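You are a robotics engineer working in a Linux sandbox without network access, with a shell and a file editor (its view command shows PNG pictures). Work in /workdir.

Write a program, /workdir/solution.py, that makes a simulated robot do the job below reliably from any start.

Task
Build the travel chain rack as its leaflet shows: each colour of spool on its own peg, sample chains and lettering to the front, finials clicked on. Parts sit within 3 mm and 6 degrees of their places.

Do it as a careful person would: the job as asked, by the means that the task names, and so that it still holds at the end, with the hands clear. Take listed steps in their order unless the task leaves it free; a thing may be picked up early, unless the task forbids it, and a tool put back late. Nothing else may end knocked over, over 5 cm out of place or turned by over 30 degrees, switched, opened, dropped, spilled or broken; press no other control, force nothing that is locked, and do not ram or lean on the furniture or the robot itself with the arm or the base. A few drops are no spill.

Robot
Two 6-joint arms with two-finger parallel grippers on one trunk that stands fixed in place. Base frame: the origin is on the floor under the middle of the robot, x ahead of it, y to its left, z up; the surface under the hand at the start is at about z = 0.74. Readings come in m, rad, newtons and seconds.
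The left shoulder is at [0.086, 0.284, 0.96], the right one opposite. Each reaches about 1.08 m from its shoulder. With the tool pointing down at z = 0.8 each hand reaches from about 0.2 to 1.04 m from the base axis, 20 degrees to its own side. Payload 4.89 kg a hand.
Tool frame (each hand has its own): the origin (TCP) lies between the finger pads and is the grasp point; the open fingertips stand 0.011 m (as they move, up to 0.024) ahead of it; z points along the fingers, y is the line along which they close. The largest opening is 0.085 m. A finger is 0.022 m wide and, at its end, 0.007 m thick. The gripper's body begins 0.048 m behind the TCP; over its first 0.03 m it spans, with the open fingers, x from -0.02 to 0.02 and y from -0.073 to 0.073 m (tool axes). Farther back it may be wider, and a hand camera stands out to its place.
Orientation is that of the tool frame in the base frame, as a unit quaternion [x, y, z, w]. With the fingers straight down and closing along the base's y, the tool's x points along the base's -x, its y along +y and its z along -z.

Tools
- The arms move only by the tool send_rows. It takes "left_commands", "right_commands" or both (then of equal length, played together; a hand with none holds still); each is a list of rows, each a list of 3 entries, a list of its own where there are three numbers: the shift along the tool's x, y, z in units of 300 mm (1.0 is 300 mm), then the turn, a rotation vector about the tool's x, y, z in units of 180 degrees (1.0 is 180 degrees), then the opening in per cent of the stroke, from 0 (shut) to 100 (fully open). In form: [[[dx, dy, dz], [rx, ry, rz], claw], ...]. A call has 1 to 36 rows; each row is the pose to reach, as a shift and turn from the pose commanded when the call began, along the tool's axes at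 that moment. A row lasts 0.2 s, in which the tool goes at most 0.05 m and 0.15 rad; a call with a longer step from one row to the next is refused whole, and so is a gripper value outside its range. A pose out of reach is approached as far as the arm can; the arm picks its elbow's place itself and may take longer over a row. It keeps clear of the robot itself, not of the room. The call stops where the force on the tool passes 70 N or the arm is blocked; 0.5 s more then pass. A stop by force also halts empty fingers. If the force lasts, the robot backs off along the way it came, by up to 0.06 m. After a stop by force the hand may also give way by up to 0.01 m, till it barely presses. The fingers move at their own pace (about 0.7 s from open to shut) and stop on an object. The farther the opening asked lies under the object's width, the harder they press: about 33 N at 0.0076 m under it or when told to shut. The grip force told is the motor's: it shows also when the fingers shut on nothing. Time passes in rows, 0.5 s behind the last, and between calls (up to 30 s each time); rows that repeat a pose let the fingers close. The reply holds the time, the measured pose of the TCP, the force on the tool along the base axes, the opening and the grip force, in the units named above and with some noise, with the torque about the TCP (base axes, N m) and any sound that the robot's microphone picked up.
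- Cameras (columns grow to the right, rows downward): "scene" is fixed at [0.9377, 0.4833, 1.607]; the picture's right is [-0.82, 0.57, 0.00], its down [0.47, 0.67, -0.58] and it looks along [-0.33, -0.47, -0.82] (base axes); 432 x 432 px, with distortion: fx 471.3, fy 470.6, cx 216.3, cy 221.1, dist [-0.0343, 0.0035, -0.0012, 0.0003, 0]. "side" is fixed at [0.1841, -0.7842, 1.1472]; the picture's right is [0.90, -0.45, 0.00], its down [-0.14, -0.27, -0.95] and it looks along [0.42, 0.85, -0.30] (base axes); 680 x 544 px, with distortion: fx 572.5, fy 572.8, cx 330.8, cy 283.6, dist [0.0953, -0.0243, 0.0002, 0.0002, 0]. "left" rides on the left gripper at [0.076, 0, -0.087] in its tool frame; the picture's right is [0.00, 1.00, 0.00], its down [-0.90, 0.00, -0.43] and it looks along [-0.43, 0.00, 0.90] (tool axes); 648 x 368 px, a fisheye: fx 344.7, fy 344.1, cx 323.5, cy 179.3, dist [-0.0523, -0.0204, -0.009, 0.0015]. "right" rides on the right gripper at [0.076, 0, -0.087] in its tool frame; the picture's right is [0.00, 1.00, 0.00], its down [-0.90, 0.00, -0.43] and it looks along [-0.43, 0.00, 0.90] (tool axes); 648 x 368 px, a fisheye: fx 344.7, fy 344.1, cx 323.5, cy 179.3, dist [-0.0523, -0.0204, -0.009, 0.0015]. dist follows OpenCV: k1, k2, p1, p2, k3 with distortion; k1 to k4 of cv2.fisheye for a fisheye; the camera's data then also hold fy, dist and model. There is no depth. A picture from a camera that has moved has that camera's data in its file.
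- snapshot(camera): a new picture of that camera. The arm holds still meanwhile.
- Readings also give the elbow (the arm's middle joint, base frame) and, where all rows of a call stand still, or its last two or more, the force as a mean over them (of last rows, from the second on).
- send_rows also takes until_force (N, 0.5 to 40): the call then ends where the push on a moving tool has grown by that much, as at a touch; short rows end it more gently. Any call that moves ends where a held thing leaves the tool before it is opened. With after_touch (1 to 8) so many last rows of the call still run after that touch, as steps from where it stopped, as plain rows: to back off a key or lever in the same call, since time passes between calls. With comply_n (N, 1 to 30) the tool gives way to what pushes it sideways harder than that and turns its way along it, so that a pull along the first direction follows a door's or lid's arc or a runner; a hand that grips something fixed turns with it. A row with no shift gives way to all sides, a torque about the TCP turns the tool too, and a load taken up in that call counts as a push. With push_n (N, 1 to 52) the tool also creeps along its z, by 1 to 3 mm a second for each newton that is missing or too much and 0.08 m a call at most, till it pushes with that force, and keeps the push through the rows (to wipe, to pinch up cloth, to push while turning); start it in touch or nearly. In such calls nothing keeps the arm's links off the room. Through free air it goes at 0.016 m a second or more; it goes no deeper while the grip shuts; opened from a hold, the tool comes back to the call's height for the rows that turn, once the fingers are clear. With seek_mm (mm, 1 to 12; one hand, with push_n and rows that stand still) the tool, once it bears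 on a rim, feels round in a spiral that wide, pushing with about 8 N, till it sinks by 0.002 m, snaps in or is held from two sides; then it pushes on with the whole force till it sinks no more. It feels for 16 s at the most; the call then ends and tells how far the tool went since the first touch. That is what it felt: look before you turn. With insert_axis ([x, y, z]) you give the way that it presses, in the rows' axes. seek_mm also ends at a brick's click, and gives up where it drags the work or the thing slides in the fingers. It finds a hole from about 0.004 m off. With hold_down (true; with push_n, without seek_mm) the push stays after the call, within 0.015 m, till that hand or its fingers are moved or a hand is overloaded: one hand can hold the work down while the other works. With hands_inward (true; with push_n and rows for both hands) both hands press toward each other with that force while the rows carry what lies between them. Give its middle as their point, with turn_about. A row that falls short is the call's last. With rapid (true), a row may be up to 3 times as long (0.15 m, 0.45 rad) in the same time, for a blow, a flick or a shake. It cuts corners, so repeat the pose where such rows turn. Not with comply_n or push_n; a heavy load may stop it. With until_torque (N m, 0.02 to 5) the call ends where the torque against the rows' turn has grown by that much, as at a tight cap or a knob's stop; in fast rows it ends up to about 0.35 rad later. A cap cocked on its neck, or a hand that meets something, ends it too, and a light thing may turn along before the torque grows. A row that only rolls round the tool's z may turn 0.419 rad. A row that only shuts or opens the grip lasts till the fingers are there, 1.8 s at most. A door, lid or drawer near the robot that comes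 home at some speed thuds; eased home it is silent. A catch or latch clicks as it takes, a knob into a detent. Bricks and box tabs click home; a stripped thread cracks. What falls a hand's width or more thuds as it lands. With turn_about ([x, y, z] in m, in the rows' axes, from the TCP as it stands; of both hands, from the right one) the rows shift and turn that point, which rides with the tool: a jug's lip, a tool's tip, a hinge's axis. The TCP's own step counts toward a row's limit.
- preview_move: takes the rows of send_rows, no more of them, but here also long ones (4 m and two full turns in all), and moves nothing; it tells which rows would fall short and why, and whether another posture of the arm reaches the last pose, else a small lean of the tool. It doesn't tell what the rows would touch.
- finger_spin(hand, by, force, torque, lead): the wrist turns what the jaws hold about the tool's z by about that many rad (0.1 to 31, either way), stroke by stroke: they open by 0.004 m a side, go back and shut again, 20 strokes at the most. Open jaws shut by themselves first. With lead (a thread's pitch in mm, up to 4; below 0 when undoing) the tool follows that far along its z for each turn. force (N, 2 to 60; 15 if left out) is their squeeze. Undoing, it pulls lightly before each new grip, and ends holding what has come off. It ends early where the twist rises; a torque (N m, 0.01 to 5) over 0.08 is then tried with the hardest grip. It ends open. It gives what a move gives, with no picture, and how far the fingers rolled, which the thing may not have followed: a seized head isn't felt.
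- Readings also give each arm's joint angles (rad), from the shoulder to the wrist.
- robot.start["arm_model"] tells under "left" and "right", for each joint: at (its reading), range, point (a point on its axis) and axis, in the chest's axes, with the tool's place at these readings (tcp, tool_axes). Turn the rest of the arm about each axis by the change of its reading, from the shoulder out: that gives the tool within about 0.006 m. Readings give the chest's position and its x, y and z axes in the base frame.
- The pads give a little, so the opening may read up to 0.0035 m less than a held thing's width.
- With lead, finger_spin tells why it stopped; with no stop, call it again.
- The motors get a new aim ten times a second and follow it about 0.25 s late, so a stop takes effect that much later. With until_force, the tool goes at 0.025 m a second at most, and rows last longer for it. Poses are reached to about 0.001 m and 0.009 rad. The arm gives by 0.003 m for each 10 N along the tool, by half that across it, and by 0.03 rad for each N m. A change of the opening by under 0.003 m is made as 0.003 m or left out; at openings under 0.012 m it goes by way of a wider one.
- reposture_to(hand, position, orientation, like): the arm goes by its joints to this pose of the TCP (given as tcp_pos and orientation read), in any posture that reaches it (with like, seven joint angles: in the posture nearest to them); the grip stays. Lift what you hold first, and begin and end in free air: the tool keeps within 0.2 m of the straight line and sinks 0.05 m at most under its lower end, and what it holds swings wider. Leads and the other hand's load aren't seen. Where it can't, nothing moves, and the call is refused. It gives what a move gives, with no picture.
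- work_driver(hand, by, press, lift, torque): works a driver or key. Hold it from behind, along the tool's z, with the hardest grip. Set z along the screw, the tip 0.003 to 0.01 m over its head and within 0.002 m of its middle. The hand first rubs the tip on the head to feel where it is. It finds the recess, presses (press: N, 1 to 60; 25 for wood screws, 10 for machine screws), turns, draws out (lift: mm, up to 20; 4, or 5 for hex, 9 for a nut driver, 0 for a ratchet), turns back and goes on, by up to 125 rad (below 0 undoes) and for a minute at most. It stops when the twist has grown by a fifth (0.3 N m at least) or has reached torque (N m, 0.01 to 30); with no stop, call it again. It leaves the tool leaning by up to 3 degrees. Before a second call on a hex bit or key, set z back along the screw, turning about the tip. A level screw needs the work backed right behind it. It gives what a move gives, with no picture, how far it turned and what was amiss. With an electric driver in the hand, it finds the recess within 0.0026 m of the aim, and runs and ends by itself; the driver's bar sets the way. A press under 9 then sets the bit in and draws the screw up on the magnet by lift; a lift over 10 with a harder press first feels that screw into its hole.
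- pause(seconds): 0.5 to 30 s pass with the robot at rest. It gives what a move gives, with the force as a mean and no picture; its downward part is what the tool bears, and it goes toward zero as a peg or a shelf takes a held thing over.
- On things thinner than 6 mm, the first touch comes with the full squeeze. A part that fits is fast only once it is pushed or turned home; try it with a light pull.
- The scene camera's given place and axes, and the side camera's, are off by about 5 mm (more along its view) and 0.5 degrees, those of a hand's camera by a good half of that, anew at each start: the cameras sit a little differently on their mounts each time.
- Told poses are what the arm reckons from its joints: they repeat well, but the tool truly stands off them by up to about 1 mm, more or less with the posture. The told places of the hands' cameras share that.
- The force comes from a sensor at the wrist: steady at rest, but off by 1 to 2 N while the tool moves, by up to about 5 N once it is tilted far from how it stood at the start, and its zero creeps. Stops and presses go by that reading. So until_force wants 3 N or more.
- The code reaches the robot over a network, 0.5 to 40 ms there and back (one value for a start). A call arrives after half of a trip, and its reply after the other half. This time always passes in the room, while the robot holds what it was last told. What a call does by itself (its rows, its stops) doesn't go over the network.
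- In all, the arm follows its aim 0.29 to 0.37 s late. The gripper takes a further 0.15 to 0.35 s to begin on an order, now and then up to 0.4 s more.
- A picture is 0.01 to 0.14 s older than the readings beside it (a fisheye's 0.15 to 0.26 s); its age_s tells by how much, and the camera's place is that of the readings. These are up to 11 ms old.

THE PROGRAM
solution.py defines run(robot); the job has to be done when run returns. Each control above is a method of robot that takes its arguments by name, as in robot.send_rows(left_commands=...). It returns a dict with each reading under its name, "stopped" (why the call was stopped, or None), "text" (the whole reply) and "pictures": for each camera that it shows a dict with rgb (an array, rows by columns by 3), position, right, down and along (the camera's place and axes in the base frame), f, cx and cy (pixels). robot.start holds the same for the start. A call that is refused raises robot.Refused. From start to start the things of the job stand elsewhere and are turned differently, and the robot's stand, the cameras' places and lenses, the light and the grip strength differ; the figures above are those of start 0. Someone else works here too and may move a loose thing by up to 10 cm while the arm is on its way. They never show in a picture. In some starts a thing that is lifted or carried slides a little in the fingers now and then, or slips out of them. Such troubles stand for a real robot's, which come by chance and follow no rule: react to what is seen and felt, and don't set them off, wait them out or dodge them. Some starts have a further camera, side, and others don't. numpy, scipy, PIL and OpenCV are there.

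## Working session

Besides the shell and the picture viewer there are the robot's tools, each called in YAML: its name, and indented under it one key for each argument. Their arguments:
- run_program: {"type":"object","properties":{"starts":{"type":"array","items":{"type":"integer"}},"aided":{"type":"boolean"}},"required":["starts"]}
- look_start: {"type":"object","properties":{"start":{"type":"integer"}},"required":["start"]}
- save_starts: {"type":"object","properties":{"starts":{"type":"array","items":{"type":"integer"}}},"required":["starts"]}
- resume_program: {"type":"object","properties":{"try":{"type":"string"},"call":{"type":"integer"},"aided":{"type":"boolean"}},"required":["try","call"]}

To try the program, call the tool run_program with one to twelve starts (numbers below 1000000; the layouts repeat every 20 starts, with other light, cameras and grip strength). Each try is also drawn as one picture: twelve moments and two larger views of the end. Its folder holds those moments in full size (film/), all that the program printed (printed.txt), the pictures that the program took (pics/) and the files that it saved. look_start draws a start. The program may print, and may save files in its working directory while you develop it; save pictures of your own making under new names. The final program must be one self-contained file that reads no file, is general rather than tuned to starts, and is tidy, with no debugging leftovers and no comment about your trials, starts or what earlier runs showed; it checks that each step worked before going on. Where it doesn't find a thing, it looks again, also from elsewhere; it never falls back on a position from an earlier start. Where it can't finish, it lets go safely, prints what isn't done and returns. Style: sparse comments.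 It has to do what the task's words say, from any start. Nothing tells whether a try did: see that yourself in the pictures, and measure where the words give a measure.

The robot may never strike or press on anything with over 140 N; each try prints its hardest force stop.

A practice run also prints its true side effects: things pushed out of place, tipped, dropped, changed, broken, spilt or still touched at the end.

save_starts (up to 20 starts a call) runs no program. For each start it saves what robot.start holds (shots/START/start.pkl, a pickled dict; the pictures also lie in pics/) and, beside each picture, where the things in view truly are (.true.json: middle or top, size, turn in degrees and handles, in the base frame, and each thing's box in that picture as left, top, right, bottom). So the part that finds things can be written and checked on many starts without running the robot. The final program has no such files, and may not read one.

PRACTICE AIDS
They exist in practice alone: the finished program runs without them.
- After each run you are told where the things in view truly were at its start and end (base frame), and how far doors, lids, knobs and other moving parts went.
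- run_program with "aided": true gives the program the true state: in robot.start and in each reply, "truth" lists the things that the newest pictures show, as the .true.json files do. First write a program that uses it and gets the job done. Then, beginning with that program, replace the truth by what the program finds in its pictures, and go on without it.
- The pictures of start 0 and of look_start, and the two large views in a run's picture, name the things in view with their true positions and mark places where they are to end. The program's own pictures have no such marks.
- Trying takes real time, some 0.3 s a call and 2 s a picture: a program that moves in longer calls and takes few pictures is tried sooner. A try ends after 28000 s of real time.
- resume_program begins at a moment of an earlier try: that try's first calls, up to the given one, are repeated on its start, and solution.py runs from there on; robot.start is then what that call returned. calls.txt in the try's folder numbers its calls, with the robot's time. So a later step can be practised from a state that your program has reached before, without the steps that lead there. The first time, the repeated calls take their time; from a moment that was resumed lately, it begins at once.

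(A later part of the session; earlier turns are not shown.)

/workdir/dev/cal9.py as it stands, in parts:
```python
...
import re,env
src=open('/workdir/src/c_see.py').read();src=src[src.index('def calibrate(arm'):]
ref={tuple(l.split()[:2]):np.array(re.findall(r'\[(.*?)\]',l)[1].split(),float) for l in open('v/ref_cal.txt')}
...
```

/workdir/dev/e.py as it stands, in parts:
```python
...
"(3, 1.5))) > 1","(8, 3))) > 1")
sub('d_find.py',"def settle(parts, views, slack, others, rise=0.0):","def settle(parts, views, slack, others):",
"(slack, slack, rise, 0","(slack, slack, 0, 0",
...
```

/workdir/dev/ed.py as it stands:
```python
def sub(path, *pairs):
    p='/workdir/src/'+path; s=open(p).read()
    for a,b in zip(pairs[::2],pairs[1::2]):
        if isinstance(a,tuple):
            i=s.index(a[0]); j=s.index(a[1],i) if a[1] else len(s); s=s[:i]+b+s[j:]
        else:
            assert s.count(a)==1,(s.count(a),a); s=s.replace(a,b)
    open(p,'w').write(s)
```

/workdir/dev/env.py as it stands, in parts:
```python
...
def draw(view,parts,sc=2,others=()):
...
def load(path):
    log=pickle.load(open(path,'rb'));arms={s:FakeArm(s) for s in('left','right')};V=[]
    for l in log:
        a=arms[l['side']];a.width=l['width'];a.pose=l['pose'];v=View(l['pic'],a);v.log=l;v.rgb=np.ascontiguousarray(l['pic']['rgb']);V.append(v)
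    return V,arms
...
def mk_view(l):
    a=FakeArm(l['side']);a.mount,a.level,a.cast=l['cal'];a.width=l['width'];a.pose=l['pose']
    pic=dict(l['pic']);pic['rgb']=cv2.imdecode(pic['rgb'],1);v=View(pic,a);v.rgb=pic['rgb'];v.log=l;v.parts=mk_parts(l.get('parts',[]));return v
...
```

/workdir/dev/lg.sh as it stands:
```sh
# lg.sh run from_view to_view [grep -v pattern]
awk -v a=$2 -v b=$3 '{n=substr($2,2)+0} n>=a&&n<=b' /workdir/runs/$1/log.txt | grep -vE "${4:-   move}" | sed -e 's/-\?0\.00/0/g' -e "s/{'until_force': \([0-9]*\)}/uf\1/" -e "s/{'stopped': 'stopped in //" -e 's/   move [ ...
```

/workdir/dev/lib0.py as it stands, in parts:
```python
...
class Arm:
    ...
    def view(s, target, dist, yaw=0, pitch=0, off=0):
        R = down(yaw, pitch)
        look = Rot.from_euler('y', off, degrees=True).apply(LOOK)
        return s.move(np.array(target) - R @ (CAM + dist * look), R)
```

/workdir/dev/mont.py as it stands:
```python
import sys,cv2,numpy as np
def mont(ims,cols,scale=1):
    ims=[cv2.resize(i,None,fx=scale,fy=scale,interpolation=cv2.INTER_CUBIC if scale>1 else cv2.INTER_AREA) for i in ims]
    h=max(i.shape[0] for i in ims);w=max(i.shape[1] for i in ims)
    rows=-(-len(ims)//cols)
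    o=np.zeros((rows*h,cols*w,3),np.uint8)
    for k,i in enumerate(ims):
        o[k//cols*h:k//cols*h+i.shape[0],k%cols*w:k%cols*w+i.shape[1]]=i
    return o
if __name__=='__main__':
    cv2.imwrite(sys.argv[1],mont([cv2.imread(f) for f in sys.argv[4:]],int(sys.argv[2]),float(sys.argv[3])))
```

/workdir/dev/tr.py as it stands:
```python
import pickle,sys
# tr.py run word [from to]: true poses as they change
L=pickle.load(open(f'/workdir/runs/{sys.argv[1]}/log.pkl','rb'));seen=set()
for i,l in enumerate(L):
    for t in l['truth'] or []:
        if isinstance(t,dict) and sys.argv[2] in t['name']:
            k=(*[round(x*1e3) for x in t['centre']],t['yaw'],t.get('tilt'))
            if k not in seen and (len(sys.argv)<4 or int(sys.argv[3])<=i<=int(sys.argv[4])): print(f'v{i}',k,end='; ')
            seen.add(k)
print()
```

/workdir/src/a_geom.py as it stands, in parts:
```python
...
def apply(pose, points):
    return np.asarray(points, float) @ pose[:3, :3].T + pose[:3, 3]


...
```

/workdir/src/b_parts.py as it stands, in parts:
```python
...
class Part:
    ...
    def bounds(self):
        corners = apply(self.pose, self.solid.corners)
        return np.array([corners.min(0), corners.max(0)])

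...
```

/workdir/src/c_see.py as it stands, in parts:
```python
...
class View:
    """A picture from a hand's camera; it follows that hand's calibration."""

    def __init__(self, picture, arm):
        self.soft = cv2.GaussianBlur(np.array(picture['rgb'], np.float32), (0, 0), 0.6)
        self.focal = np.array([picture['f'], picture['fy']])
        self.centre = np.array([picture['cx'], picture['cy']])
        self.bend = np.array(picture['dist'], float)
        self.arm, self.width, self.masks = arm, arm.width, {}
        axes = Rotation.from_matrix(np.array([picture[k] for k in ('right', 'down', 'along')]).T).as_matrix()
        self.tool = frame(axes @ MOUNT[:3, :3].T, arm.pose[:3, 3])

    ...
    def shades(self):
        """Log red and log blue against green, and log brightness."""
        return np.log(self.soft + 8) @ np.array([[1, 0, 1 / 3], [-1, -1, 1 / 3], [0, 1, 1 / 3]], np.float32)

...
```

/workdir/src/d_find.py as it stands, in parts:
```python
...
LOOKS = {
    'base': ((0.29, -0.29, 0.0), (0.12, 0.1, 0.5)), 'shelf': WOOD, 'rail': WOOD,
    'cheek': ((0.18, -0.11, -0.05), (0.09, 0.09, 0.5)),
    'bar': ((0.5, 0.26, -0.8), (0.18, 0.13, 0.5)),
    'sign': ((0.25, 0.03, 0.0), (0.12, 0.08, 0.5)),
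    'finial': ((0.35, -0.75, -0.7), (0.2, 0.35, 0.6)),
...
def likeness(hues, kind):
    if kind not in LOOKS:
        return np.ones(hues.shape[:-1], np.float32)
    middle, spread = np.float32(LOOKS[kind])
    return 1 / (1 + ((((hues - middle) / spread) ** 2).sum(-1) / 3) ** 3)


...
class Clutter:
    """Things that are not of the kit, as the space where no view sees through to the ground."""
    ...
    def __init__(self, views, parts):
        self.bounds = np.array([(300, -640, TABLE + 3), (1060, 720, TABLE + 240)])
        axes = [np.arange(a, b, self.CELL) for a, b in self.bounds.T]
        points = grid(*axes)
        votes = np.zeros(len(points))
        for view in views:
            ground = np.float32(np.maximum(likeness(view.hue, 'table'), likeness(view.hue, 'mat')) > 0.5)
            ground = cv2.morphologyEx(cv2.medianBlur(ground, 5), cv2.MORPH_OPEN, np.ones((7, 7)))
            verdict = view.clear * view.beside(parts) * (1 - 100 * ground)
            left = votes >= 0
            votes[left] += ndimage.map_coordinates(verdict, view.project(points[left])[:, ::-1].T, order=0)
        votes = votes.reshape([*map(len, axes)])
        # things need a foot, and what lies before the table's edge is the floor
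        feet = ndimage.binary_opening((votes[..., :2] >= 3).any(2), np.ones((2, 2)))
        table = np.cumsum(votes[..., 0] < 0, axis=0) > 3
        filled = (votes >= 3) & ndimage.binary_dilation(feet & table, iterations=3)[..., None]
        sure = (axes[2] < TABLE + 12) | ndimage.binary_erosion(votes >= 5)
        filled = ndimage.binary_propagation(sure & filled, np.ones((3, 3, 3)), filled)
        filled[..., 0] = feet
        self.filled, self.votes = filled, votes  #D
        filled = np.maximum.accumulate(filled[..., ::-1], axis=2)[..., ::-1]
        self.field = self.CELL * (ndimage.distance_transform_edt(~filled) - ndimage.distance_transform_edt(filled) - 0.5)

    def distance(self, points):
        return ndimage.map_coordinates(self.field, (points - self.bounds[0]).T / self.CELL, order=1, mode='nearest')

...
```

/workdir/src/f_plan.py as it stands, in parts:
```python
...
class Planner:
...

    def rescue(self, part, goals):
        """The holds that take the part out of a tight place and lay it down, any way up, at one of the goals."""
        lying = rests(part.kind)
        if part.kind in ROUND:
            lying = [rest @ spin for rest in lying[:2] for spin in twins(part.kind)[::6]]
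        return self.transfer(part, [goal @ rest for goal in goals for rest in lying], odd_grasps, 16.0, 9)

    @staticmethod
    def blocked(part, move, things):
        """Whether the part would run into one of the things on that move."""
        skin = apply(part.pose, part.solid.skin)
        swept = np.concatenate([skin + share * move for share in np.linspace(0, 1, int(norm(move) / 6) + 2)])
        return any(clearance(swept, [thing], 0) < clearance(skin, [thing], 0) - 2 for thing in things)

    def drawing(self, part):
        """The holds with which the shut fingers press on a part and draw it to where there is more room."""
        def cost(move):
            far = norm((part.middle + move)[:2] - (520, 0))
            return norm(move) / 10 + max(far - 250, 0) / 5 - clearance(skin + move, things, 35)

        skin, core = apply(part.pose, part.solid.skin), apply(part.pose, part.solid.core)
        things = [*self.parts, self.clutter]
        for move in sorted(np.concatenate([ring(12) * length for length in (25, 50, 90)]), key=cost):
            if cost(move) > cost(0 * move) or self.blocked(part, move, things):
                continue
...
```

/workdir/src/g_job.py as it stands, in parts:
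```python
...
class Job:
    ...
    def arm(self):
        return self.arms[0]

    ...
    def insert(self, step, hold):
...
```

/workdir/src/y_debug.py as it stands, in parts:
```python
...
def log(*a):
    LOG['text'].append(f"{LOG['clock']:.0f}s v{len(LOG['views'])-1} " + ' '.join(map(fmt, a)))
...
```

```bash
cat /tmp/bash_jobs.1000/4cbfa8eddf50/stdout | cut -c1-80
```

```text
120 53 [] [('e', 0), ('f', 0), ('f', 0)] [1.0, 1.0, 0.62, 0.51] ['10.20', '0.74'
122 55 [] [('e', 0), ('f', 0), ('f', 0)] [0.95, 0.87, 0.49, 0.37] ['9.25', '0.73
125 48 [] [('e', 0), ('f', 0), ('f', 0)] [0.92, 0.87, 0.51, 0.42] ['8.82', '0.71
126 59 [] [('e', 0), ('f', 0), ('f', 0)] [0.97, 0.97, 0.32, 0.25] ['6.30', '0.60
130 49 [] [('e', 0), ('f', 0), ('f', 0)] [0.99, 0.98, 0.63, 0.38] ['7.87', '0.42
131 54 [] [('e', 0), ('f', 0), ('f', 0)] [0.99, 0.92, 0.53, 0.51] ['7.65', '0.91
133 56 [] [('e', 0), ('f', 0), ('f', 0)] [1.0, 0.95, 0.49, 0.45] ['9.34', '0.65'
134 51 [] [('e', 0), ('f', 0), ('f', 0)] [0.98, 0.97, 0.6, 0.57] ['6.47', '0.83'
135 53 [] [('e', 0), ('f', 0), ('f', 0)] [1.0, 0.97, 0.56, 0.53] ['7.50', '1.26'
137 54 [] [('e', 0), ('f', 0), ('f', 0)] [0.97, 0.96, 0.56, 0.44] ['7.44', '0.42
101 55 [] [('e', 0), ('f', 0), ('f', 0)] [1.0, 0.96, 0.52, 0.37] ['6.51', '0.57'
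103 51 [] [('e', 0), ('f', 0), ('f', 0)] [1.0, 0.98, 0.69, 0.57] ['7.63', '0.67'
104 47 [] [('e', 0), ('f', 0), ('f', 0)] [0.93, 0.93, 0.48, 0.44] ['5.86', '0.74
107 60 [] [('e', 0), ('f', 0), ('f', 0)] [1.0, 0.99, 0.56, 0.43] ['9.78', '0.48'
108 57 [] [('e', 0), ('f', 0), ('f', 0)] [1.0, 0.98, 0.46, 0.45] ['9.06', '0.68'
109 52 [] [('e', 0), ('f', 0), ('f', 0)] [0.99, 0.97, 0.48, 0.36] ['9.05', '0.85
110 52 [] [('e', 0), ('f', 0), ('f', 0)] [0.99, 0.99, 0.56, 0.38] ['9.55', '0.48
111 56 [] [('e', 0), ('f', 0), ('f', 0)] [1.0, 0.99, 0.54, 0.51] ['7.76', '0.74'
113 55 [] [('e', 0), ('f', 0), ('f', 0)] [1.0, 0.95, 0.48, 0.44] ['9.07', '0.60'
114 56 [] [('e', 0), ('f', 0), ('f', 0)] [0.96, 0.91, 0.63, 0.5] ['6.63', '0.82'
117 56 [] [('e', 0), ('f', 0), ('f', 0)] [0.97, 0.96, 0.47, 0.43] ['7.02', '0.45
119 58 [] [('e', 0), ('f', 0), ('f', 0)] [1.0, 0.99, 0.58, 0.5] ['9.62', '0.52',
1949 solution.py
```

run_program:
  starts: [122,125,126,130,131,133,135,114]
  aided: true

```text
start 122: the program ran to its end; ended at 1254 s after 527 calls; force stops 0; side effects: none; picture: runs/017_start122/film.png
truly, at the start (base frame, m): travel rack base middle [0.739, 0.005, 0.75], turned 78.0 degrees; stepped plywood cheek middle [0.779, 0.253, 0.849], turned -95.0 degrees; stepped plywood cheek middle [0.773, 0.193, 0.849], turned -95.0 degrees; peg shelf middle [0.479, -0.024, 0.758], turned 77.0 degrees; velvet sample bar middle [0.8, -0.245, 0.766], turned -90.0 degrees; peg shelf middle [0.597, -0.295, 0.758], turned -55.0 degrees; velvet sample bar middle [0.95, -0.247, 0.766], turned 129.0 degrees; red painted spool middle [0.594, 0.033, 0.762], turned 91.0 degrees; blue painted spool middle [0.533, 0.221, 0.762], turned 99.0 degrees; yellow painted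 spool middle [0.587, -0.148, 0.762], turned 86.0 degrees; green painted spool middle [0.615, 0.197, 0.762], turned 88.0 degrees; black painted spool middle [0.573, 0.129, 0.762], turned 103.0 degrees; pink painted spool middle [0.594, -0.042, 0.762], turned 114.0 degrees; white painted spool middle [0.525, 0.328, 0.762], turned 95.0 degrees; purple painted spool middle [0.607, 0.077, 0.762], turned 90.0 degrees; grooved top rail middle [0.737, -0.282, 0.747], turned 88.0 degrees
truly, at the end (base frame, m): travel rack base middle [0.738, 0.005, 0.75], turned 77.0 degrees; stepped plywood cheek middle [0.718, -0.083, 0.851], turned 77.0 degrees; stepped plywood cheek middle [0.758, 0.092, 0.851], turned 77.0 degrees; peg shelf middle [0.768, -0.002, 0.819], turned 77.0 degrees; velvet sample bar middle [0.734, 0.006, 0.844], turned 77.0 degrees; peg shelf middle [0.704, 0.012, 0.864], turned -103.0 degrees; velvet sample bar middle [0.798, -0.01, 0.799], turned 77.0 degrees; red painted spool middle [0.755, -0.061, 0.833], turned 107.0 degrees; blue painted spool middle [0.764, -0.022, 0.833], turned 145.0 degrees; yellow painted spool middle [0.773, 0.017, 0.833], turned 145.0 degrees; green painted spool middle [0.782, 0.056, 0.833], turned 136.0 degrees; black painted spool middle [0.691, -0.046, 0.878], turned 129.0 degrees; pink painted spool middle [0.7, -0.007, 0.878], turned 101.0 degrees; white painted spool middle [0.708, 0.032, 0.878], turned 23.0 degrees; purple painted spool middle [0.717, 0.07, 0.878], turned 24.0 degrees; grooved top rail middle [0.674, 0.019, 0.938], turned 77.0 degrees
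DROP cheek; trying again
DROP purple spool; trying again
DROP bar; trying again
DROP finial; trying again
DROP finial; trying again
the sign has been moved; trying again
the sign has been moved; trying again
DROP sign; trying again

start 125: the program ran to its end; ended at 875 s after 395 calls; force stops 0; side effects: none; picture: runs/017_start125/film.png
truly, at the start (base frame, m): travel rack base middle [0.731, 0.01, 0.75], turned -78.0 degrees; stepped plywood cheek middle [0.772, 0.262, 0.849], turned -89.0 degrees; stepped plywood cheek middle [0.773, 0.202, 0.849], turned -89.0 degrees; peg shelf middle [0.414, -0.129, 0.758], turned 90.0 degrees; velvet sample bar middle [0.755, -0.25, 0.766], turned 95.0 degrees; peg shelf middle [0.594, -0.262, 0.758], turned -81.0 degrees; velvet sample bar middle [0.832, -0.24, 0.766], turned -94.0 degrees; red painted spool middle [0.519, 0.04, 0.762], turned -52.0 degrees; blue painted spool middle [0.466, 0.215, 0.762], turned 69.0 degrees; yellow painted spool middle [0.575, 0.027, 0.762], turned 84.0 degrees; green painted spool middle [0.592, 0.26, 0.762], turned 59.0 degrees; black painted spool middle [0.478, 0.109, 0.762], turned 119.0 degrees; pink painted spool middle [0.547, -0.1, 0.762], turned -161.0 degrees; white painted spool middle [0.538, 0.289, 0.762], turned 94.0 degrees; purple painted spool middle [0.533, 0.143, 0.762], turned -36.0 degrees; grooved top rail middle [0.666, -0.312, 0.747], turned 93.0 degrees
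truly, at the end (base frame, m): travel rack base middle [0.731, 0.01, 0.75], turned -78.0 degrees; stepped plywood cheek middle [0.75, -0.078, 0.851], turned -78.0 degrees; stepped plywood cheek middle [0.713, 0.098, 0.851], turned -78.0 degrees; peg shelf middle [0.766, 0.017, 0.864], turned 102.0 degrees; velvet sample bar middle [0.735, 0.01, 0.844], turned -78.0 degrees; peg shelf middle [0.702, 0.004, 0.819], turned -78.0 degrees; velvet sample bar middle [0.672, -0.003, 0.799], turned -78.0 degrees; red painted spool middle [0.69, 0.063, 0.833], turned -11.0 degrees; blue painted spool middle [0.698, 0.023, 0.833], turned 141.0 degrees; yellow painted spool middle [0.706, -0.016, 0.833], turned 167.0 degrees; green painted spool middle [0.714, -0.055, 0.833], turned 125.0 degrees; black painted spool middle [0.753, 0.076, 0.878], turned -160.0 degrees; pink painted spool middle [0.762, 0.037, 0.878], turned -151.0 degrees; white painted spool middle [0.771, -0.002, 0.878], turned 19.0 degrees; purple painted spool middle [0.779, -0.041, 0.878], turned -70.0 degrees; grooved top rail middle [0.796, 0.024, 0.938], turned 102.0 degrees
DROP black spool; trying again
DROP yellow spool; trying again
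the bar slipped out; trying again

start 126: the program ran to its end; ended at 1968 s after 670 calls; force stops 0; side effects: none; picture: runs/017_start126/film.png
truly, at the start (base frame, m): travel rack base middle [0.649, -0.064, 0.75], turned -8.0 degrees; stepped plywood cheek middle [0.689, 0.186, 0.849], turned -88.0 degrees; stepped plywood cheek middle [0.692, 0.126, 0.849], turned -88.0 degrees; peg shelf middle [0.36, -0.173, 0.758], turned -19.0 degrees; velvet sample bar middle [0.698, -0.307, 0.766], turned -99.0 degrees; peg shelf middle [0.528, -0.383, 0.758], turned -84.0 degrees; velvet sample bar middle [0.879, -0.343, 0.766], turned -130.0 degrees; red painted spool middle [0.537, 0.085, 0.762], turned 134.0 degrees; blue painted spool middle [0.504, 0.216, 0.762], turned 89.0 degrees; yellow painted spool middle [0.548, -0.221, 0.762], turned 99.0 degrees; green painted spool middle [0.465, 0.144, 0.762], turned 153.0 degrees; black painted spool middle [0.432, -0.001, 0.762], turned 115.0 degrees; pink painted spool middle [0.452, -0.076, 0.762], turned 99.0 degrees; white painted spool middle [0.588, 0.32, 0.762], turned 51.0 degrees; purple painted spool middle [0.475, 0.085, 0.762], turned 117.0 degrees; grooved top rail middle [0.625, -0.288, 0.747], turned -92.0 degrees
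truly, at the end (base frame, m): travel rack base middle [0.649, -0.064, 0.75], turned -8.0 degrees; stepped plywood cheek middle [0.739, -0.076, 0.851], turned -8.0 degrees; stepped plywood cheek middle [0.561, -0.051, 0.851], turned -8.0 degrees; peg shelf middle [0.645, -0.094, 0.819], turned -8.0 degrees; velvet sample bar middle [0.698, -0.307, 0.766], turned -99.0 degrees; peg shelf middle [0.654, -0.028, 0.864], turned -8.0 degrees; velvet sample bar middle [0.879, -0.343, 0.766], turned -130.0 degrees; red painted spool middle [0.537, 0.085, 0.762], turned 134.0 degrees; blue painted spool middle [0.504, 0.216, 0.762], turned 89.0 degrees; yellow painted spool middle [0.548, -0.221, 0.762], turned 99.0 degrees; green painted spool middle [0.465, 0.144, 0.762], turned 153.0 degrees; black painted spool middle [0.594, -0.02, 0.878], turned 62.0 degrees; pink painted spool middle [0.635, -0.026, 0.878], turned 90.0 degrees; white painted spool middle [0.588, 0.32, 0.762], turned 51.0 degrees; purple painted spool middle [0.475, 0.085, 0.762], turned 117.0 degrees; grooved top rail middle [0.625, -0.288, 0.747], turned -92.0 degrees
the fingers met something above the white spool; trying again
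the white spool is not to be seen; trying again
the fingers met something above the white spool; trying again
the white spool is not to be seen; trying again
the fingers met something above the white spool; trying again
the white spool is not to be seen; trying again
the white spool is not to be seen; trying again
the white spool is not to be seen; trying again
the white spool is not to be seen; trying again
the fingers met something above the white spool; trying again
the fingers met something above the white spool; trying again
the fingers met something above the white spool; trying again
stopping: the spool takes too many tries
not done: white spool
not done: purple spool
not done: red spool
not done: blue spool
not done: yellow spool
not done: green spool
not done: bar
not done: bar
not done: rail
not done: finial
not done: finial
not done: sign

start 130: the program ran to its end; ended at 852 s after 386 calls; force stops 0; side effects: none; picture: runs/017_start130/film.png
truly, at the start (base frame, m): travel rack base middle [0.637, 0.106, 0.75], turned -82.0 degrees; stepped plywood cheek middle [0.689, 0.345, 0.849], turned -83.0 degrees; stepped plywood cheek middle [0.697, 0.285, 0.849], turned -83.0 degrees; peg shelf middle [0.381, -0.139, 0.758], turned 132.0 degrees; velvet sample bar middle [0.673, -0.199, 0.766], turned -91.0 degrees; peg shelf middle [0.566, -0.192, 0.758], turned -85.0 degrees; velvet sample bar middle [0.776, -0.11, 0.766], turned 88.0 degrees; red painted spool middle [0.48, 0.118, 0.762], turned 102.0 degrees; blue painted spool middle [0.403, 0.313, 0.762], turned 97.0 degrees; yellow painted spool middle [0.442, 0.016, 0.762], turned 70.0 degrees; green painted spool middle [0.418, 0.242, 0.762], turned 105.0 degrees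; black painted spool middle [0.518, 0.296, 0.762], turned 100.0 degrees; pink painted spool middle [0.501, 0.003, 0.762], turned 62.0 degrees; white painted spool middle [0.456, 0.331, 0.762], turned -59.0 degrees; purple painted spool middle [0.453, 0.188, 0.762], turned -144.0 degrees; grooved top rail middle [0.626, -0.149, 0.747], turned -88.0 degrees
truly, at the end (base frame, m): travel rack base middle [0.637, 0.106, 0.75], turned -82.0 degrees; stepped plywood cheek middle [0.624, 0.195, 0.851], turned -82.0 degrees; stepped plywood cheek middle [0.649, 0.017, 0.851], turned -82.0 degrees; peg shelf middle [0.606, 0.102, 0.819], turned 98.0 degrees; velvet sample bar middle [0.641, 0.107, 0.844], turned -82.0 degrees; peg shelf middle [0.672, 0.111, 0.864], turned -82.0 degrees; velvet sample bar middle [0.576, 0.097, 0.799], turned -82.0 degrees; red painted spool middle [0.597, 0.161, 0.833], turned 120.0 degrees; blue painted spool middle [0.603, 0.122, 0.833], turned 150.0 degrees; yellow painted spool middle [0.608, 0.082, 0.833], turned 154.0 degrees; green painted spool middle [0.614, 0.042, 0.833], turned 159.0 degrees; black painted spool middle [0.663, 0.17, 0.878], turned 139.0 degrees; pink painted spool middle [0.668, 0.13, 0.878], turned 68.0 degrees; white painted spool middle [0.675, 0.09, 0.878], turned -112.0 degrees; purple painted spool middle [0.68, 0.051, 0.878], turned 179.0 degrees; grooved top rail middle [0.702, 0.116, 0.938], turned -82.0 degrees
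the pink spool has been moved; trying again
DROP bar; trying again
DROP rail; trying again
DROP sign; trying again
the sign slipped out; trying again

start 131: the program ran to its end; ended at 728 s after 334 calls; force stops 0; side effects: none; picture: runs/017_start131/film.png
truly, at the start (base frame, m): travel rack base middle [0.737, 0.12, 0.75], turned -112.0 degrees; stepped plywood cheek middle [0.76, 0.355, 0.849], turned -89.0 degrees; stepped plywood cheek middle [0.761, 0.295, 0.849], turned -89.0 degrees; peg shelf middle [0.365, -0.114, 0.758], turned -79.0 degrees; velvet sample bar middle [0.766, -0.145, 0.766], turned -86.0 degrees; peg shelf middle [0.58, -0.147, 0.758], turned -99.0 degrees; velvet sample bar middle [0.834, -0.152, 0.766], turned -88.0 degrees; red painted spool middle [0.568, 0.129, 0.762], turned 67.0 degrees; blue painted spool middle [0.491, 0.301, 0.762], turned 69.0 degrees; yellow painted spool middle [0.499, 0.099, 0.762], turned 58.0 degrees; green painted spool middle [0.506, 0.185, 0.762], turned 83.0 degrees; black painted spool middle [0.563, 0.274, 0.762], turned 62.0 degrees; pink painted spool middle [0.545, 0.027, 0.762], turned 3.0 degrees; white painted spool middle [0.476, 0.38, 0.762], turned -158.0 degrees; purple painted spool middle [0.583, 0.217, 0.762], turned -18.0 degrees; grooved top rail middle [0.674, -0.189, 0.747], turned -100.0 degrees
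truly, at the end (base frame, m): travel rack base middle [0.737, 0.12, 0.75], turned -112.0 degrees; stepped plywood cheek middle [0.771, 0.203, 0.851], turned -112.0 degrees; stepped plywood cheek middle [0.703, 0.036, 0.851], turned -112.0 degrees; peg shelf middle [0.708, 0.131, 0.819], turned 68.0 degrees; velvet sample bar middle [0.681, 0.142, 0.799], turned -112.0 degrees; peg shelf middle [0.77, 0.106, 0.864], turned 68.0 degrees; velvet sample bar middle [0.741, 0.119, 0.844], turned -112.0 degrees; red painted spool middle [0.732, 0.187, 0.833], turned 59.0 degrees; blue painted spool middle [0.715, 0.149, 0.833], turned 76.0 degrees; yellow painted spool middle [0.7, 0.112, 0.833], turned 0.0 degrees; green painted spool middle [0.686, 0.075, 0.833], turned 31.0 degrees; black painted spool middle [0.791, 0.161, 0.878], turned 75.0 degrees; pink painted spool middle [0.777, 0.125, 0.878], turned 71.0 degrees; white painted spool middle [0.763, 0.087, 0.878], turned -134.0 degrees; purple painted spool middle [0.747, 0.051, 0.878], turned -105.0 degrees; grooved top rail middle [0.799, 0.095, 0.938], turned 68.0 degrees
DROP sign; trying again

start 133: the program ran to its end; ended at 1176 s after 496 calls; force stops 0; side effects: none; picture: runs/017_start133/film.png
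truly, at the start (base frame, m): travel rack base middle [0.718, -0.059, 0.75], turned -90.0 degrees; stepped plywood cheek middle [0.764, 0.194, 0.849], turned -100.0 degrees; stepped plywood cheek middle [0.754, 0.135, 0.849], turned -100.0 degrees; peg shelf middle [0.52, -0.268, 0.758], turned 88.0 degrees; velvet sample bar middle [0.903, -0.401, 0.766], turned 14.0 degrees; peg shelf middle [0.686, -0.306, 0.758], turned -89.0 degrees; velvet sample bar middle [0.902, -0.336, 0.766], turned -3.0 degrees; red painted spool middle [0.554, -0.056, 0.762], turned -103.0 degrees; blue painted spool middle [0.501, 0.149, 0.762], turned 120.0 degrees; yellow painted spool middle [0.595, -0.222, 0.762], turned -168.0 degrees; green painted spool middle [0.587, 0.18, 0.762], turned 96.0 degrees; black painted spool middle [0.544, 0.053, 0.762], turned 89.0 degrees; pink painted spool middle [0.565, -0.121, 0.762], turned -86.0 degrees; white painted spool middle [0.598, 0.266, 0.762], turned 94.0 degrees; purple painted spool middle [0.601, 0.048, 0.762], turned 58.0 degrees; grooved top rail middle [0.738, -0.295, 0.747], turned -90.0 degrees
truly, at the end (base frame, m): travel rack base middle [0.718, -0.059, 0.75], turned -90.0 degrees; stepped plywood cheek middle [0.718, 0.03, 0.851], turned -90.0 degrees; stepped plywood cheek middle [0.719, -0.149, 0.851], turned -90.0 degrees; peg shelf middle [0.687, -0.06, 0.819], turned 90.0 degrees; velvet sample bar middle [0.723, -0.059, 0.844], turned -90.0 degrees; peg shelf middle [0.753, -0.06, 0.864], turned -90.0 degrees; velvet sample bar middle [0.657, -0.06, 0.799], turned -90.0 degrees; red painted spool middle [0.686, 0.0, 0.833], turned -131.0 degrees; blue painted spool middle [0.688, -0.04, 0.833], turned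 112.0 degrees; yellow painted spool middle [0.687, -0.08, 0.833], turned -137.0 degrees; green painted spool middle [0.688, -0.121, 0.833], turned 113.0 degrees; black painted spool middle [0.753, 0.0, 0.878], turned 89.0 degrees; pink painted spool middle [0.754, -0.039, 0.878], turned -42.0 degrees; white painted spool middle [0.754, -0.079, 0.878], turned 83.0 degrees; purple painted spool middle [0.754, -0.12, 0.878], turned -35.0 degrees; grooved top rail middle [0.784, -0.059, 0.938], turned -90.0 degrees
the shelf has been moved; trying again
the shelf slipped out; trying again
DROP shelf; trying again
DROP bar; trying again
the bar slipped out; trying again
the bar slipped out; trying again
DROP finial; trying again
DROP finial; trying again

start 135: the program ran to its end; ended at 2218 s after 936 calls; force stops 0; side effects: none; picture: runs/017_start135/film.png
truly, at the start (base frame, m): travel rack base middle [0.799, -0.1, 0.75], turned -93.0 degrees; stepped plywood cheek middle [0.838, 0.159, 0.849], turned -89.0 degrees; stepped plywood cheek middle [0.839, 0.099, 0.849], turned -89.0 degrees; peg shelf middle [0.622, -0.388, 0.758], turned 116.0 degrees; velvet sample bar middle [0.837, -0.44, 0.766], turned -87.0 degrees; peg shelf middle [0.727, -0.361, 0.758], turned -90.0 degrees; velvet sample bar middle [1.037, -0.394, 0.766], turned 16.0 degrees; red painted spool middle [0.605, -0.062, 0.762], turned 66.0 degrees; blue painted spool middle [0.586, 0.107, 0.762], turned 90.0 degrees; yellow painted spool middle [0.598, -0.184, 0.762], turned 96.0 degrees; green painted spool middle [0.66, 0.132, 0.762], turned 67.0 degrees; black painted spool middle [0.67, 0.064, 0.762], turned 89.0 degrees; pink painted spool middle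 [0.654, -0.108, 0.762], turned 86.0 degrees; white painted spool middle [0.571, 0.21, 0.762], turned 76.0 degrees; purple painted spool middle [0.59, -0.123, 0.762], turned -97.0 degrees; grooved top rail middle [0.793, -0.386, 0.747], turned -88.0 degrees
truly, at the end (base frame, m): travel rack base middle [0.799, -0.1, 0.75], turned -93.0 degrees; stepped plywood cheek middle [0.804, -0.005, 0.851], turned -93.0 degrees; stepped plywood cheek middle [0.794, -0.19, 0.851], turned -93.0 degrees; peg shelf middle [0.767, -0.094, 0.826], turned -94.0 degrees; velvet sample bar middle [0.837, -0.44, 0.766], turned -87.0 degrees; peg shelf middle [0.834, -0.104, 0.871], turned 87.0 degrees; velvet sample bar middle [1.037, -0.394, 0.766], turned 16.0 degrees; red painted spool middle [0.605, -0.062, 0.762], turned 66.0 degrees; blue painted spool middle [0.586, 0.107, 0.762], turned 90.0 degrees; yellow painted spool middle [0.598, -0.184, 0.762], turned 96.0 degrees; green painted spool middle [0.66, 0.132, 0.762], turned 67.0 degrees; black painted spool middle [0.52, 0.0, 0.762], turned 98.0 degrees; pink painted spool middle [0.654, -0.108, 0.762], turned 86.0 degrees; white painted spool middle [0.571, 0.21, 0.762], turned 76.0 degrees; purple painted spool middle [0.59, -0.123, 0.762], turned -97.0 degrees; grooved top rail middle [0.793, -0.386, 0.747], turned -88.0 degrees
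DROP shelf; trying again
the rack has been moved; trying again
the rack has been moved; trying again
the rack has been moved; trying again
the rack has been moved; trying again
the rack has been moved; trying again
the rack has been moved; trying again
the rack has been moved; trying again
the rack has been moved; trying again
the rack has been moved; trying again
the rack has been moved; trying again
the rack has been moved; trying again
the rack has been moved; trying again
the rack has been moved; trying again
the rack has been moved; trying again
the rack has been moved; trying again
the rack has been moved; trying again
the rack has been moved; trying again
the rack has been moved; trying again
stopping: the spool takes too many tries
not done: black spool
not done: pink spool
not done: white spool
not done: purple spool
not done: red spool
not done: blue spool
not done: yellow spool
not done: green spool
not done: bar
not done: bar
not done: rail
not done: finial
not done: finial
not done: sign

start 114: the program ran to its end; ended at 925 s after 413 calls; force stops 0; side effects: none; picture: runs/017_start114/film.png
truly, at the start (base frame, m): travel rack base middle [0.803, 0.028, 0.75], turned 1.0 degrees; stepped plywood cheek middle [0.822, 0.256, 0.849], turned -83.0 degrees; stepped plywood cheek middle [0.83, 0.197, 0.849], turned -83.0 degrees; peg shelf middle [0.637, -0.225, 0.758], turned -85.0 degrees; velvet sample bar middle [0.733, -0.214, 0.766], turned -106.0 degrees; peg shelf middle [0.489, -0.07, 0.758], turned 90.0 degrees; velvet sample bar middle [0.902, -0.204, 0.766], turned -98.0 degrees; red painted spool middle [0.603, 0.025, 0.762], turned 103.0 degrees; blue painted spool middle [0.777, 0.328, 0.762], turned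 58.0 degrees; yellow painted spool middle [0.614, -0.041, 0.762], turned 110.0 degrees; green painted spool middle [0.56, 0.163, 0.762], turned 40.0 degrees; black painted spool middle [0.648, 0.2, 0.762], turned 176.0 degrees; pink painted spool middle [0.651, 0.024, 0.762], turned 86.0 degrees; white painted spool middle [0.638, 0.299, 0.762], turned 65.0 degrees; purple painted spool middle [0.595, 0.111, 0.762], turned 92.0 degrees; grooved top rail middle [0.832, -0.212, 0.747], turned -85.0 degrees
truly, at the end (base frame, m): travel rack base middle [0.803, 0.028, 0.75], turned 2.0 degrees; stepped plywood cheek middle [0.713, 0.025, 0.851], turned 1.0 degrees; stepped plywood cheek middle [0.893, 0.031, 0.851], turned 2.0 degrees; peg shelf middle [0.802, 0.063, 0.864], turned 2.0 degrees; velvet sample bar middle [0.803, 0.032, 0.844], turned 1.0 degrees; peg shelf middle [0.804, -0.002, 0.819], turned 2.0 degrees; velvet sample bar middle [0.805, -0.033, 0.799], turned 2.0 degrees; red painted spool middle [0.744, -0.004, 0.833], turned 45.0 degrees; blue painted spool middle [0.784, -0.003, 0.833], turned 23.0 degrees; yellow painted spool middle [0.823, -0.002, 0.833], turned 172.0 degrees; green painted spool middle [0.864, -0.001, 0.833], turned 25.0 degrees; black painted spool middle [0.742, 0.062, 0.878], turned 164.0 degrees; pink painted spool middle [0.783, 0.063, 0.878], turned 73.0 degrees; white painted spool middle [0.823, 0.063, 0.878], turned 55.0 degrees; purple painted spool middle [0.863, 0.065, 0.878], turned 128.0 degrees; grooved top rail middle [0.802, 0.094, 0.938], turned -178.0 degrees
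DROP shelf; trying again
DROP sign; trying again
the fingers missed the sign; trying again
```

```bash
cd /workdir && export OMP_NUM_THREADS=1; f=runs/017_start126/log.txt; n=$(grep -n 'plan white' $f | head -1 | cut -d: -f1); tail -n +$n $f | cut -d' ' -f2- | sed -e 's/   move [0-9]*//' | cut -c1-190 | head -14; grep -h 'plan white' runs/*_start{6,26,46,66}/log.txt runs/*_start6/log.txt runs/*_start46/log.txt runs/*_start66/log.txt 2>/dev/null | cut -c1-170; sh dev/lg.sh 017_start135 20 60 '   move|in hand|confirm [cbs][hat]|spool 1|rail 1' 140 | head -24
```

```text
v36 == plan white spool to None cost 10.05 right [7.3 0.00 33.3] (c8.6 lean 20 open 49 drop 0 roll -15 str 710) (c0.0 lean 20 open 33 drop 0 roll 1 str 333)
v36  r 15 [583.1 310.5 1018.9] err [1.3 0.47 -1.5] F [1.1 -0.91 0.79] w 48.30  
v37 confirm white spool 1 0.90 [1.1 1.7 -0.00 0.00 0.00 0.00]
v37 == SLIDE white spool 11.56
v37  r 6 [584.5 308.0 813.4] err [1.8 -0.21 16.5] F [1.0 -1.6 1.9] w 48.30 {'until_force': 6} {'stopped': 'stopped in row 6 (right hand): touch'}
v37  r 5 [581.8 310.7 1019.0] err [-1.3 0.20 0.10] F [0.80 -1.2 0.40] w 48.30  
v37 TROUBLE the fingers met something above the white spool
v37  r 23 [328.5 -619.4 1100.2] err [-1.5 0.60 0.20] F [0.30 -0.40 0.20] w 48.30  
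v37  l 16 [569.6 345.1 1008.0] err [-0.55 -0.34 -0.97] F [-0.04 0.47 0.02] w 85.30  
v38  l 17 [662.3 351.3 1004.9] err [-0.25 -0.12 -1.1] F [-0.93 -0.04 0.27] w 85.30  
v39  l 11 [541.2 297.0 974.7] err [-0.10 -0.15 -0.58] F [0.33 1.4 -0.41] w 85.30  
v40  l 16 [596.2 285.8 1008.6] err [-0.33 -0.69 -0.37] F [-0.53 0.87 -0.23] w 85.30  
v41 confirm stand 1 0.98 [-0.63 0.53 -0.00 -0.00 0.00 0.06]
v41 confirm sign 1 0.87 [-0.22 0.76 0.00 -0.00 -0.00 0.48]
243s v36 == plan white spool to (20, 35, 116) cost 1.63 right [0.00 0.00 28.0] (c0.2 lean 20 open 49 drop 0 roll -79 str 767) (c0.0 lean 20 open 33 drop 0 roll 32 str 569
243s v36 == plan white spool to (20, 35, 116) cost 1.63 right [0.00 0.00 28.0] (c0.2 lean 20 open 49 drop 0 roll -79 str 767) (c0.0 lean 20 open 33 drop 0 roll 32 str 569
v20 == plan shelf to (0, -31, 61) cost 0.86 right [-20.0 0 12.8] (c0.0 lean 0 open 56 drop 0 roll 55 str 442) (c0.1 lean 0 open 40 drop 0 ro
v23 inserted [0 0 0] -0.13 [0.04 0 -0.13] [0.06 0.80 5.2]
v24 == plan shelf to (0, 35, 106) cost 0.93 right [-20.0 0 12.8] (c0.1 lean 0 open 56 drop 0 roll -98 str 556) (c0.1 lean 0 open 40 drop 0 r
v25 == DROP shelf 5 [42.4 103.5 120.5]
v25 TROUBLE DROP shelf
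v29 refind shelf [(0.57, '[741.5 -316.8 758.2]', 0), (0.15, '[758.4 -316.2 757.0]', 90), (0.07, '[727.4 -316.9 751.6]', 120)]
v29 hunted [(0.57, '[741.5 -316.8 758.2]', 0), (0.83, '[741.8 -317.1 768.1]', 6), (0.83, '[741.8 -317.1 768.2]', 6), (0.83, '[741.8 -317.1 7
v29 == plan shelf to (0, 35, 106) cost 1.20 right [-20.0 0 12.8] (c0.4 lean 6 open 42 drop 0 roll 89 str 579) (c0.1 lean 0 open 40 drop 0 ro
v32 TROUBLE the rack has been moved
v41 refind shelf [(0.93, '[479.9 39.9 758.1]', 0), (0.13, '[345.3 299.3 757.0]', 90), (0.05, '[371.2 281.8 751.6]', 120)]
v41 == plan shelf to (0, 35, 106) cost 0.86 right [-20.0 0 12.8] (c0.0 lean 0 open 56 drop 0 roll -56 str 495) (c0.1 lean 0 open 40 drop 0 r
v44 TROUBLE the rack has been moved
v53 refind shelf [(0.94, '[479.8 40.0 758.1]', 0), (0.14, '[354.6 16.6 757.0]', 90), (0.14, '[354.4 27.7 757.0]', 90)]
v53 == plan shelf to (0, 35, 106) cost 0.86 right [20.0 0 12.8] (c0.0 lean 0 open 56 drop 0 roll -56 str 495) (c0.1 lean 0 open 40 drop 0 ro
v56 TROUBLE the rack has been moved
```

```bash
cd /workdir && export OMP_NUM_THREADS=1; python dev/tr.py 017_start135 shelf 20 34; python dev/tr.py 017_start135 cheek 20 34;  sh dev/lg.sh 017_start135 30 31 'XX' 140 | head -9; cat > dev/clut.py <<'E'
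from env import *
# run: clutter height map next to the views
d=sys.argv[1];L=pickle.load(open(f'runs/{d}/log.pkl','rb'));cal={l['side']:l['cal'] for l in L};V=[mk_view(dict(l,cal=cal[l['side']])) for l in L[:13]]
P=[v.parts for v in V if v.parts][0];c=Clutter(V,P)
h=(np.maximum.accumulate(c.filled[...,::-1],2)).sum(2);im=cv2.applyColorMap(np.uint8(h*6),cv2.COLORMAP_JET);im[h==0]=60
im=cv2.resize(im,None,fx=3,fy=3,interpolation=cv2.INTER_NEAREST)
for p in P:
    q=(apply(p.pose,p.solid.corners)[:,:2]-c.bounds[0,:2])/2;cv2.polylines(im,[cv2.convexHull(np.int32(q[:,::-1]))],True,(255,255,255),1)
im=cv2.resize(im[::-1,::-1],(648,368));cv2.imwrite('v/a.png',mont([im]+[draw(mk_view(L[int(i)]),[],1) for i in sys.argv[2:]],2))
E
python dev/clut.py 017_start126 37 1 4
```

```text
v22 (769, -99, 888, -94.0, 0); v23 (768, -98, 837, -93.0, 0); v24 (768, -98, 819, -93.0, 0); v26 (742, -317, 769, -92.0, 6); v31 (767, -94, 826, -94.0, 4); v31 (833, -102, 982, 87.0, 0); v32 (834, -102, 882, 87.0, 0); v33 (481, 40, 790, 90.0, 2); v34 (480, 40, 758, 90.0, 0); 
v20 (804, -10, 851, -93.0, 0); v31 (804, -4, 851, -94.0, 4); 
v30 confirm shelf 1 0.93 [-0.15 0.08 -0.01 0.01 0 -0.08]
v30  r 1 [742.9 -297.9 822.1] err [0.39 -0.04 0.14] F [0.68 -0.17 0.77] w 42.00  
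v30  r 2 [741.9 -297.8 776.7] err [-0.55 -0.10 -0.20] F [0.50 0 0.80] w 42.00 uf6 
v30  r 1 [741.9 -297.8 776.8] err [-0.39 -0.07 -0.04] F [0.42 -0.12 1.0] w 33.90  
v30  r 2 [742.0 -297.8 799.1] err [0.10 0 0.30] F [0.40 -0.40 -0.20] w 33.90  
v30  r 32 [831.9 -121.3 988.6] err [-0.16 0.64 -0.34] F [0.69 -0.22 -0.05] w 33.90  
v31 in hand 0.89 [-0.07 0 -0.07 0.02 0 -0.03] 0.90 [-0.03 0.01 -0.71 0 -0.20 -0.04] 33.90
v31 confirm base 4 0.56 [-0.14 0.61 0 0 0 0.01]
v31 confirm cheek 1 0.75 [-0.30 -0.58 0 0 0 -0.08]
```

View /workdir/v/a.png

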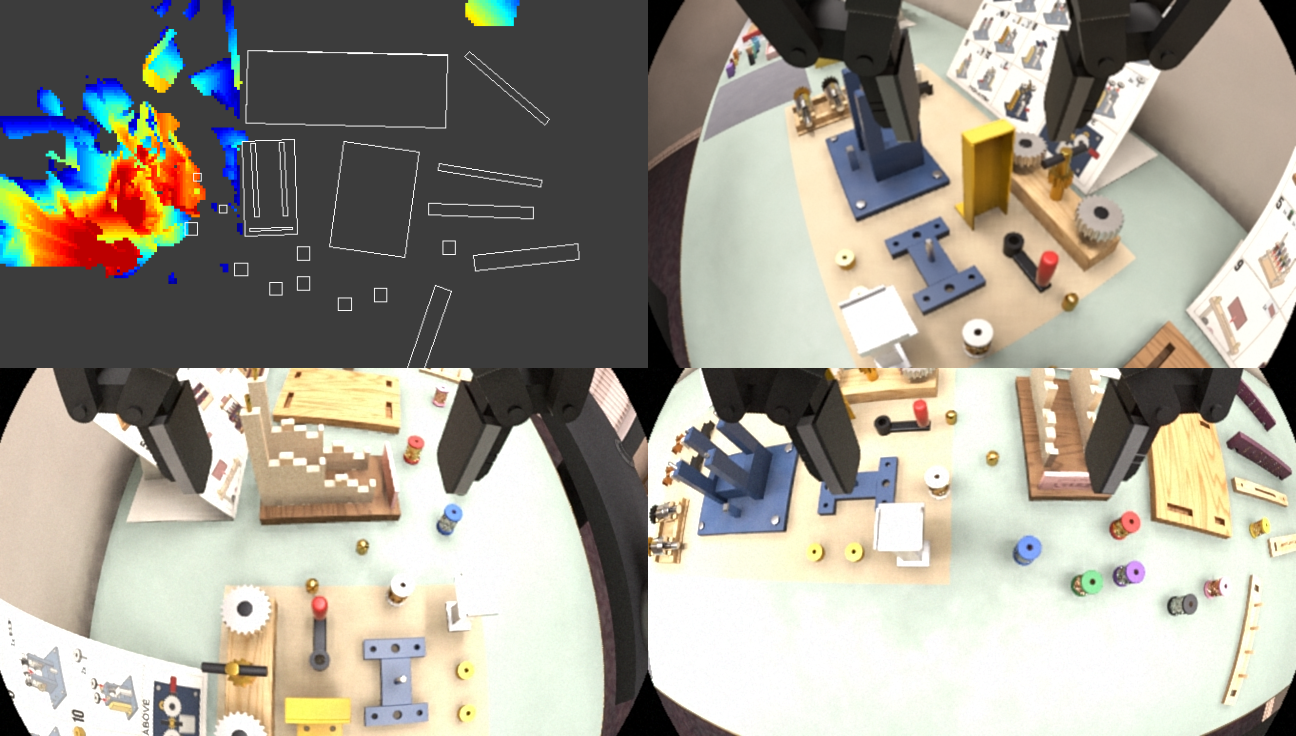

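```bash
cd /workdir && export OMP_NUM_THREADS=1; python - <<'E'
import sys;sys.path.insert(0,'dev')
from ed import sub
sub('d_find.py',"""            ground = np.float32(np.maximum(likeness(view.hue, 'table'), likeness(view.hue, 'mat')) > 0.5)
""","""            ground = np.float32(self.may_show(view, 'table') | self.may_show(view, 'mat'))
""",
"""    def distance(self, points):
        return ndimage.map_c""",'''    @staticmethod
    def may_show(view, kind):
        """Where the view has the kind's colour, if the channels that are burnt out are taken to match."""
        red, blue, _ = view.arm.cast + LOOKS[kind][0]
        levels, burnt = np.log(view.soft + 8) - (red, 0, blue), view.soft > 248
        missing = burnt * (levels.max(-1, keepdims=True) - levels)
        return (likeness(view.hue + missing @ view.SHADES, kind) > 0.5) & ~burnt.all(-1)

    def distance(self, points):
        return ndimage.map_c''')
sub('c_see.py',"np.log(self.soft + 8) @ np.array([[1, 0, 1 / 3], [-1, -1, 1 / 3], [0, 1, 1 / 3]], np.float32)","np.log(self.soft + 8) @ self.SHADES",
"""that hand's calibration.\"\"\"
""","""that hand's calibration.\"\"\"
    SHADES = np.float32([[1, 0, 1 / 3], [-1, -1, 1 / 3], [0, 1, 1 / 3]])
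""")
E
cat > dev/clut.py <<'E'
from env import *
# runs: clutter height maps
ims=[]
for d in sys.argv[1:]:
    L=pickle.load(open(f'runs/{d}/log.pkl','rb'));cal={l['side']:l['cal'] for l in L};V=[mk_view(dict(l,cal=cal[l['side']])) for l in L[:13]]
    P=[v.parts for v in V if v.parts][0];c=Clutter(V,P)
    h=(np.maximum.accumulate(c.filled[...,::-1],2)).sum(2);im=cv2.applyColorMap(np.uint8(h*6),cv2.COLORMAP_JET);im[h==0]=60
    im=cv2.resize(im,None,fx=2,fy=2,interpolation=cv2.INTER_NEAREST)
    for p in P:
        q=(apply(p.pose,p.solid.corners)[:,:2]-c.bounds[0,:2])/3;cv2.polylines(im,[cv2.convexHull(np.int32(q[:,::-1]))],True,(255,255,255),1)
    im=im[::-1,::-1][:,:240].copy();cv2.putText(im,d[9:]+' %.2f'%np.mean([(v.soft[...,0]>248).mean() for v in V[:6]]),(5,245),0,.5,(0,255,255),1);ims.append(im)
cv2.imwrite('v/a.png',mont(ims,6))
E
python dev/clut.py 017_start126 $(ls runs | grep -E '^01[2-4]_start(66|6|46|106)$') 017_start{122,125,130,131,133,135,114} 014_start{101,103,104}
```

```text
(no output)
```

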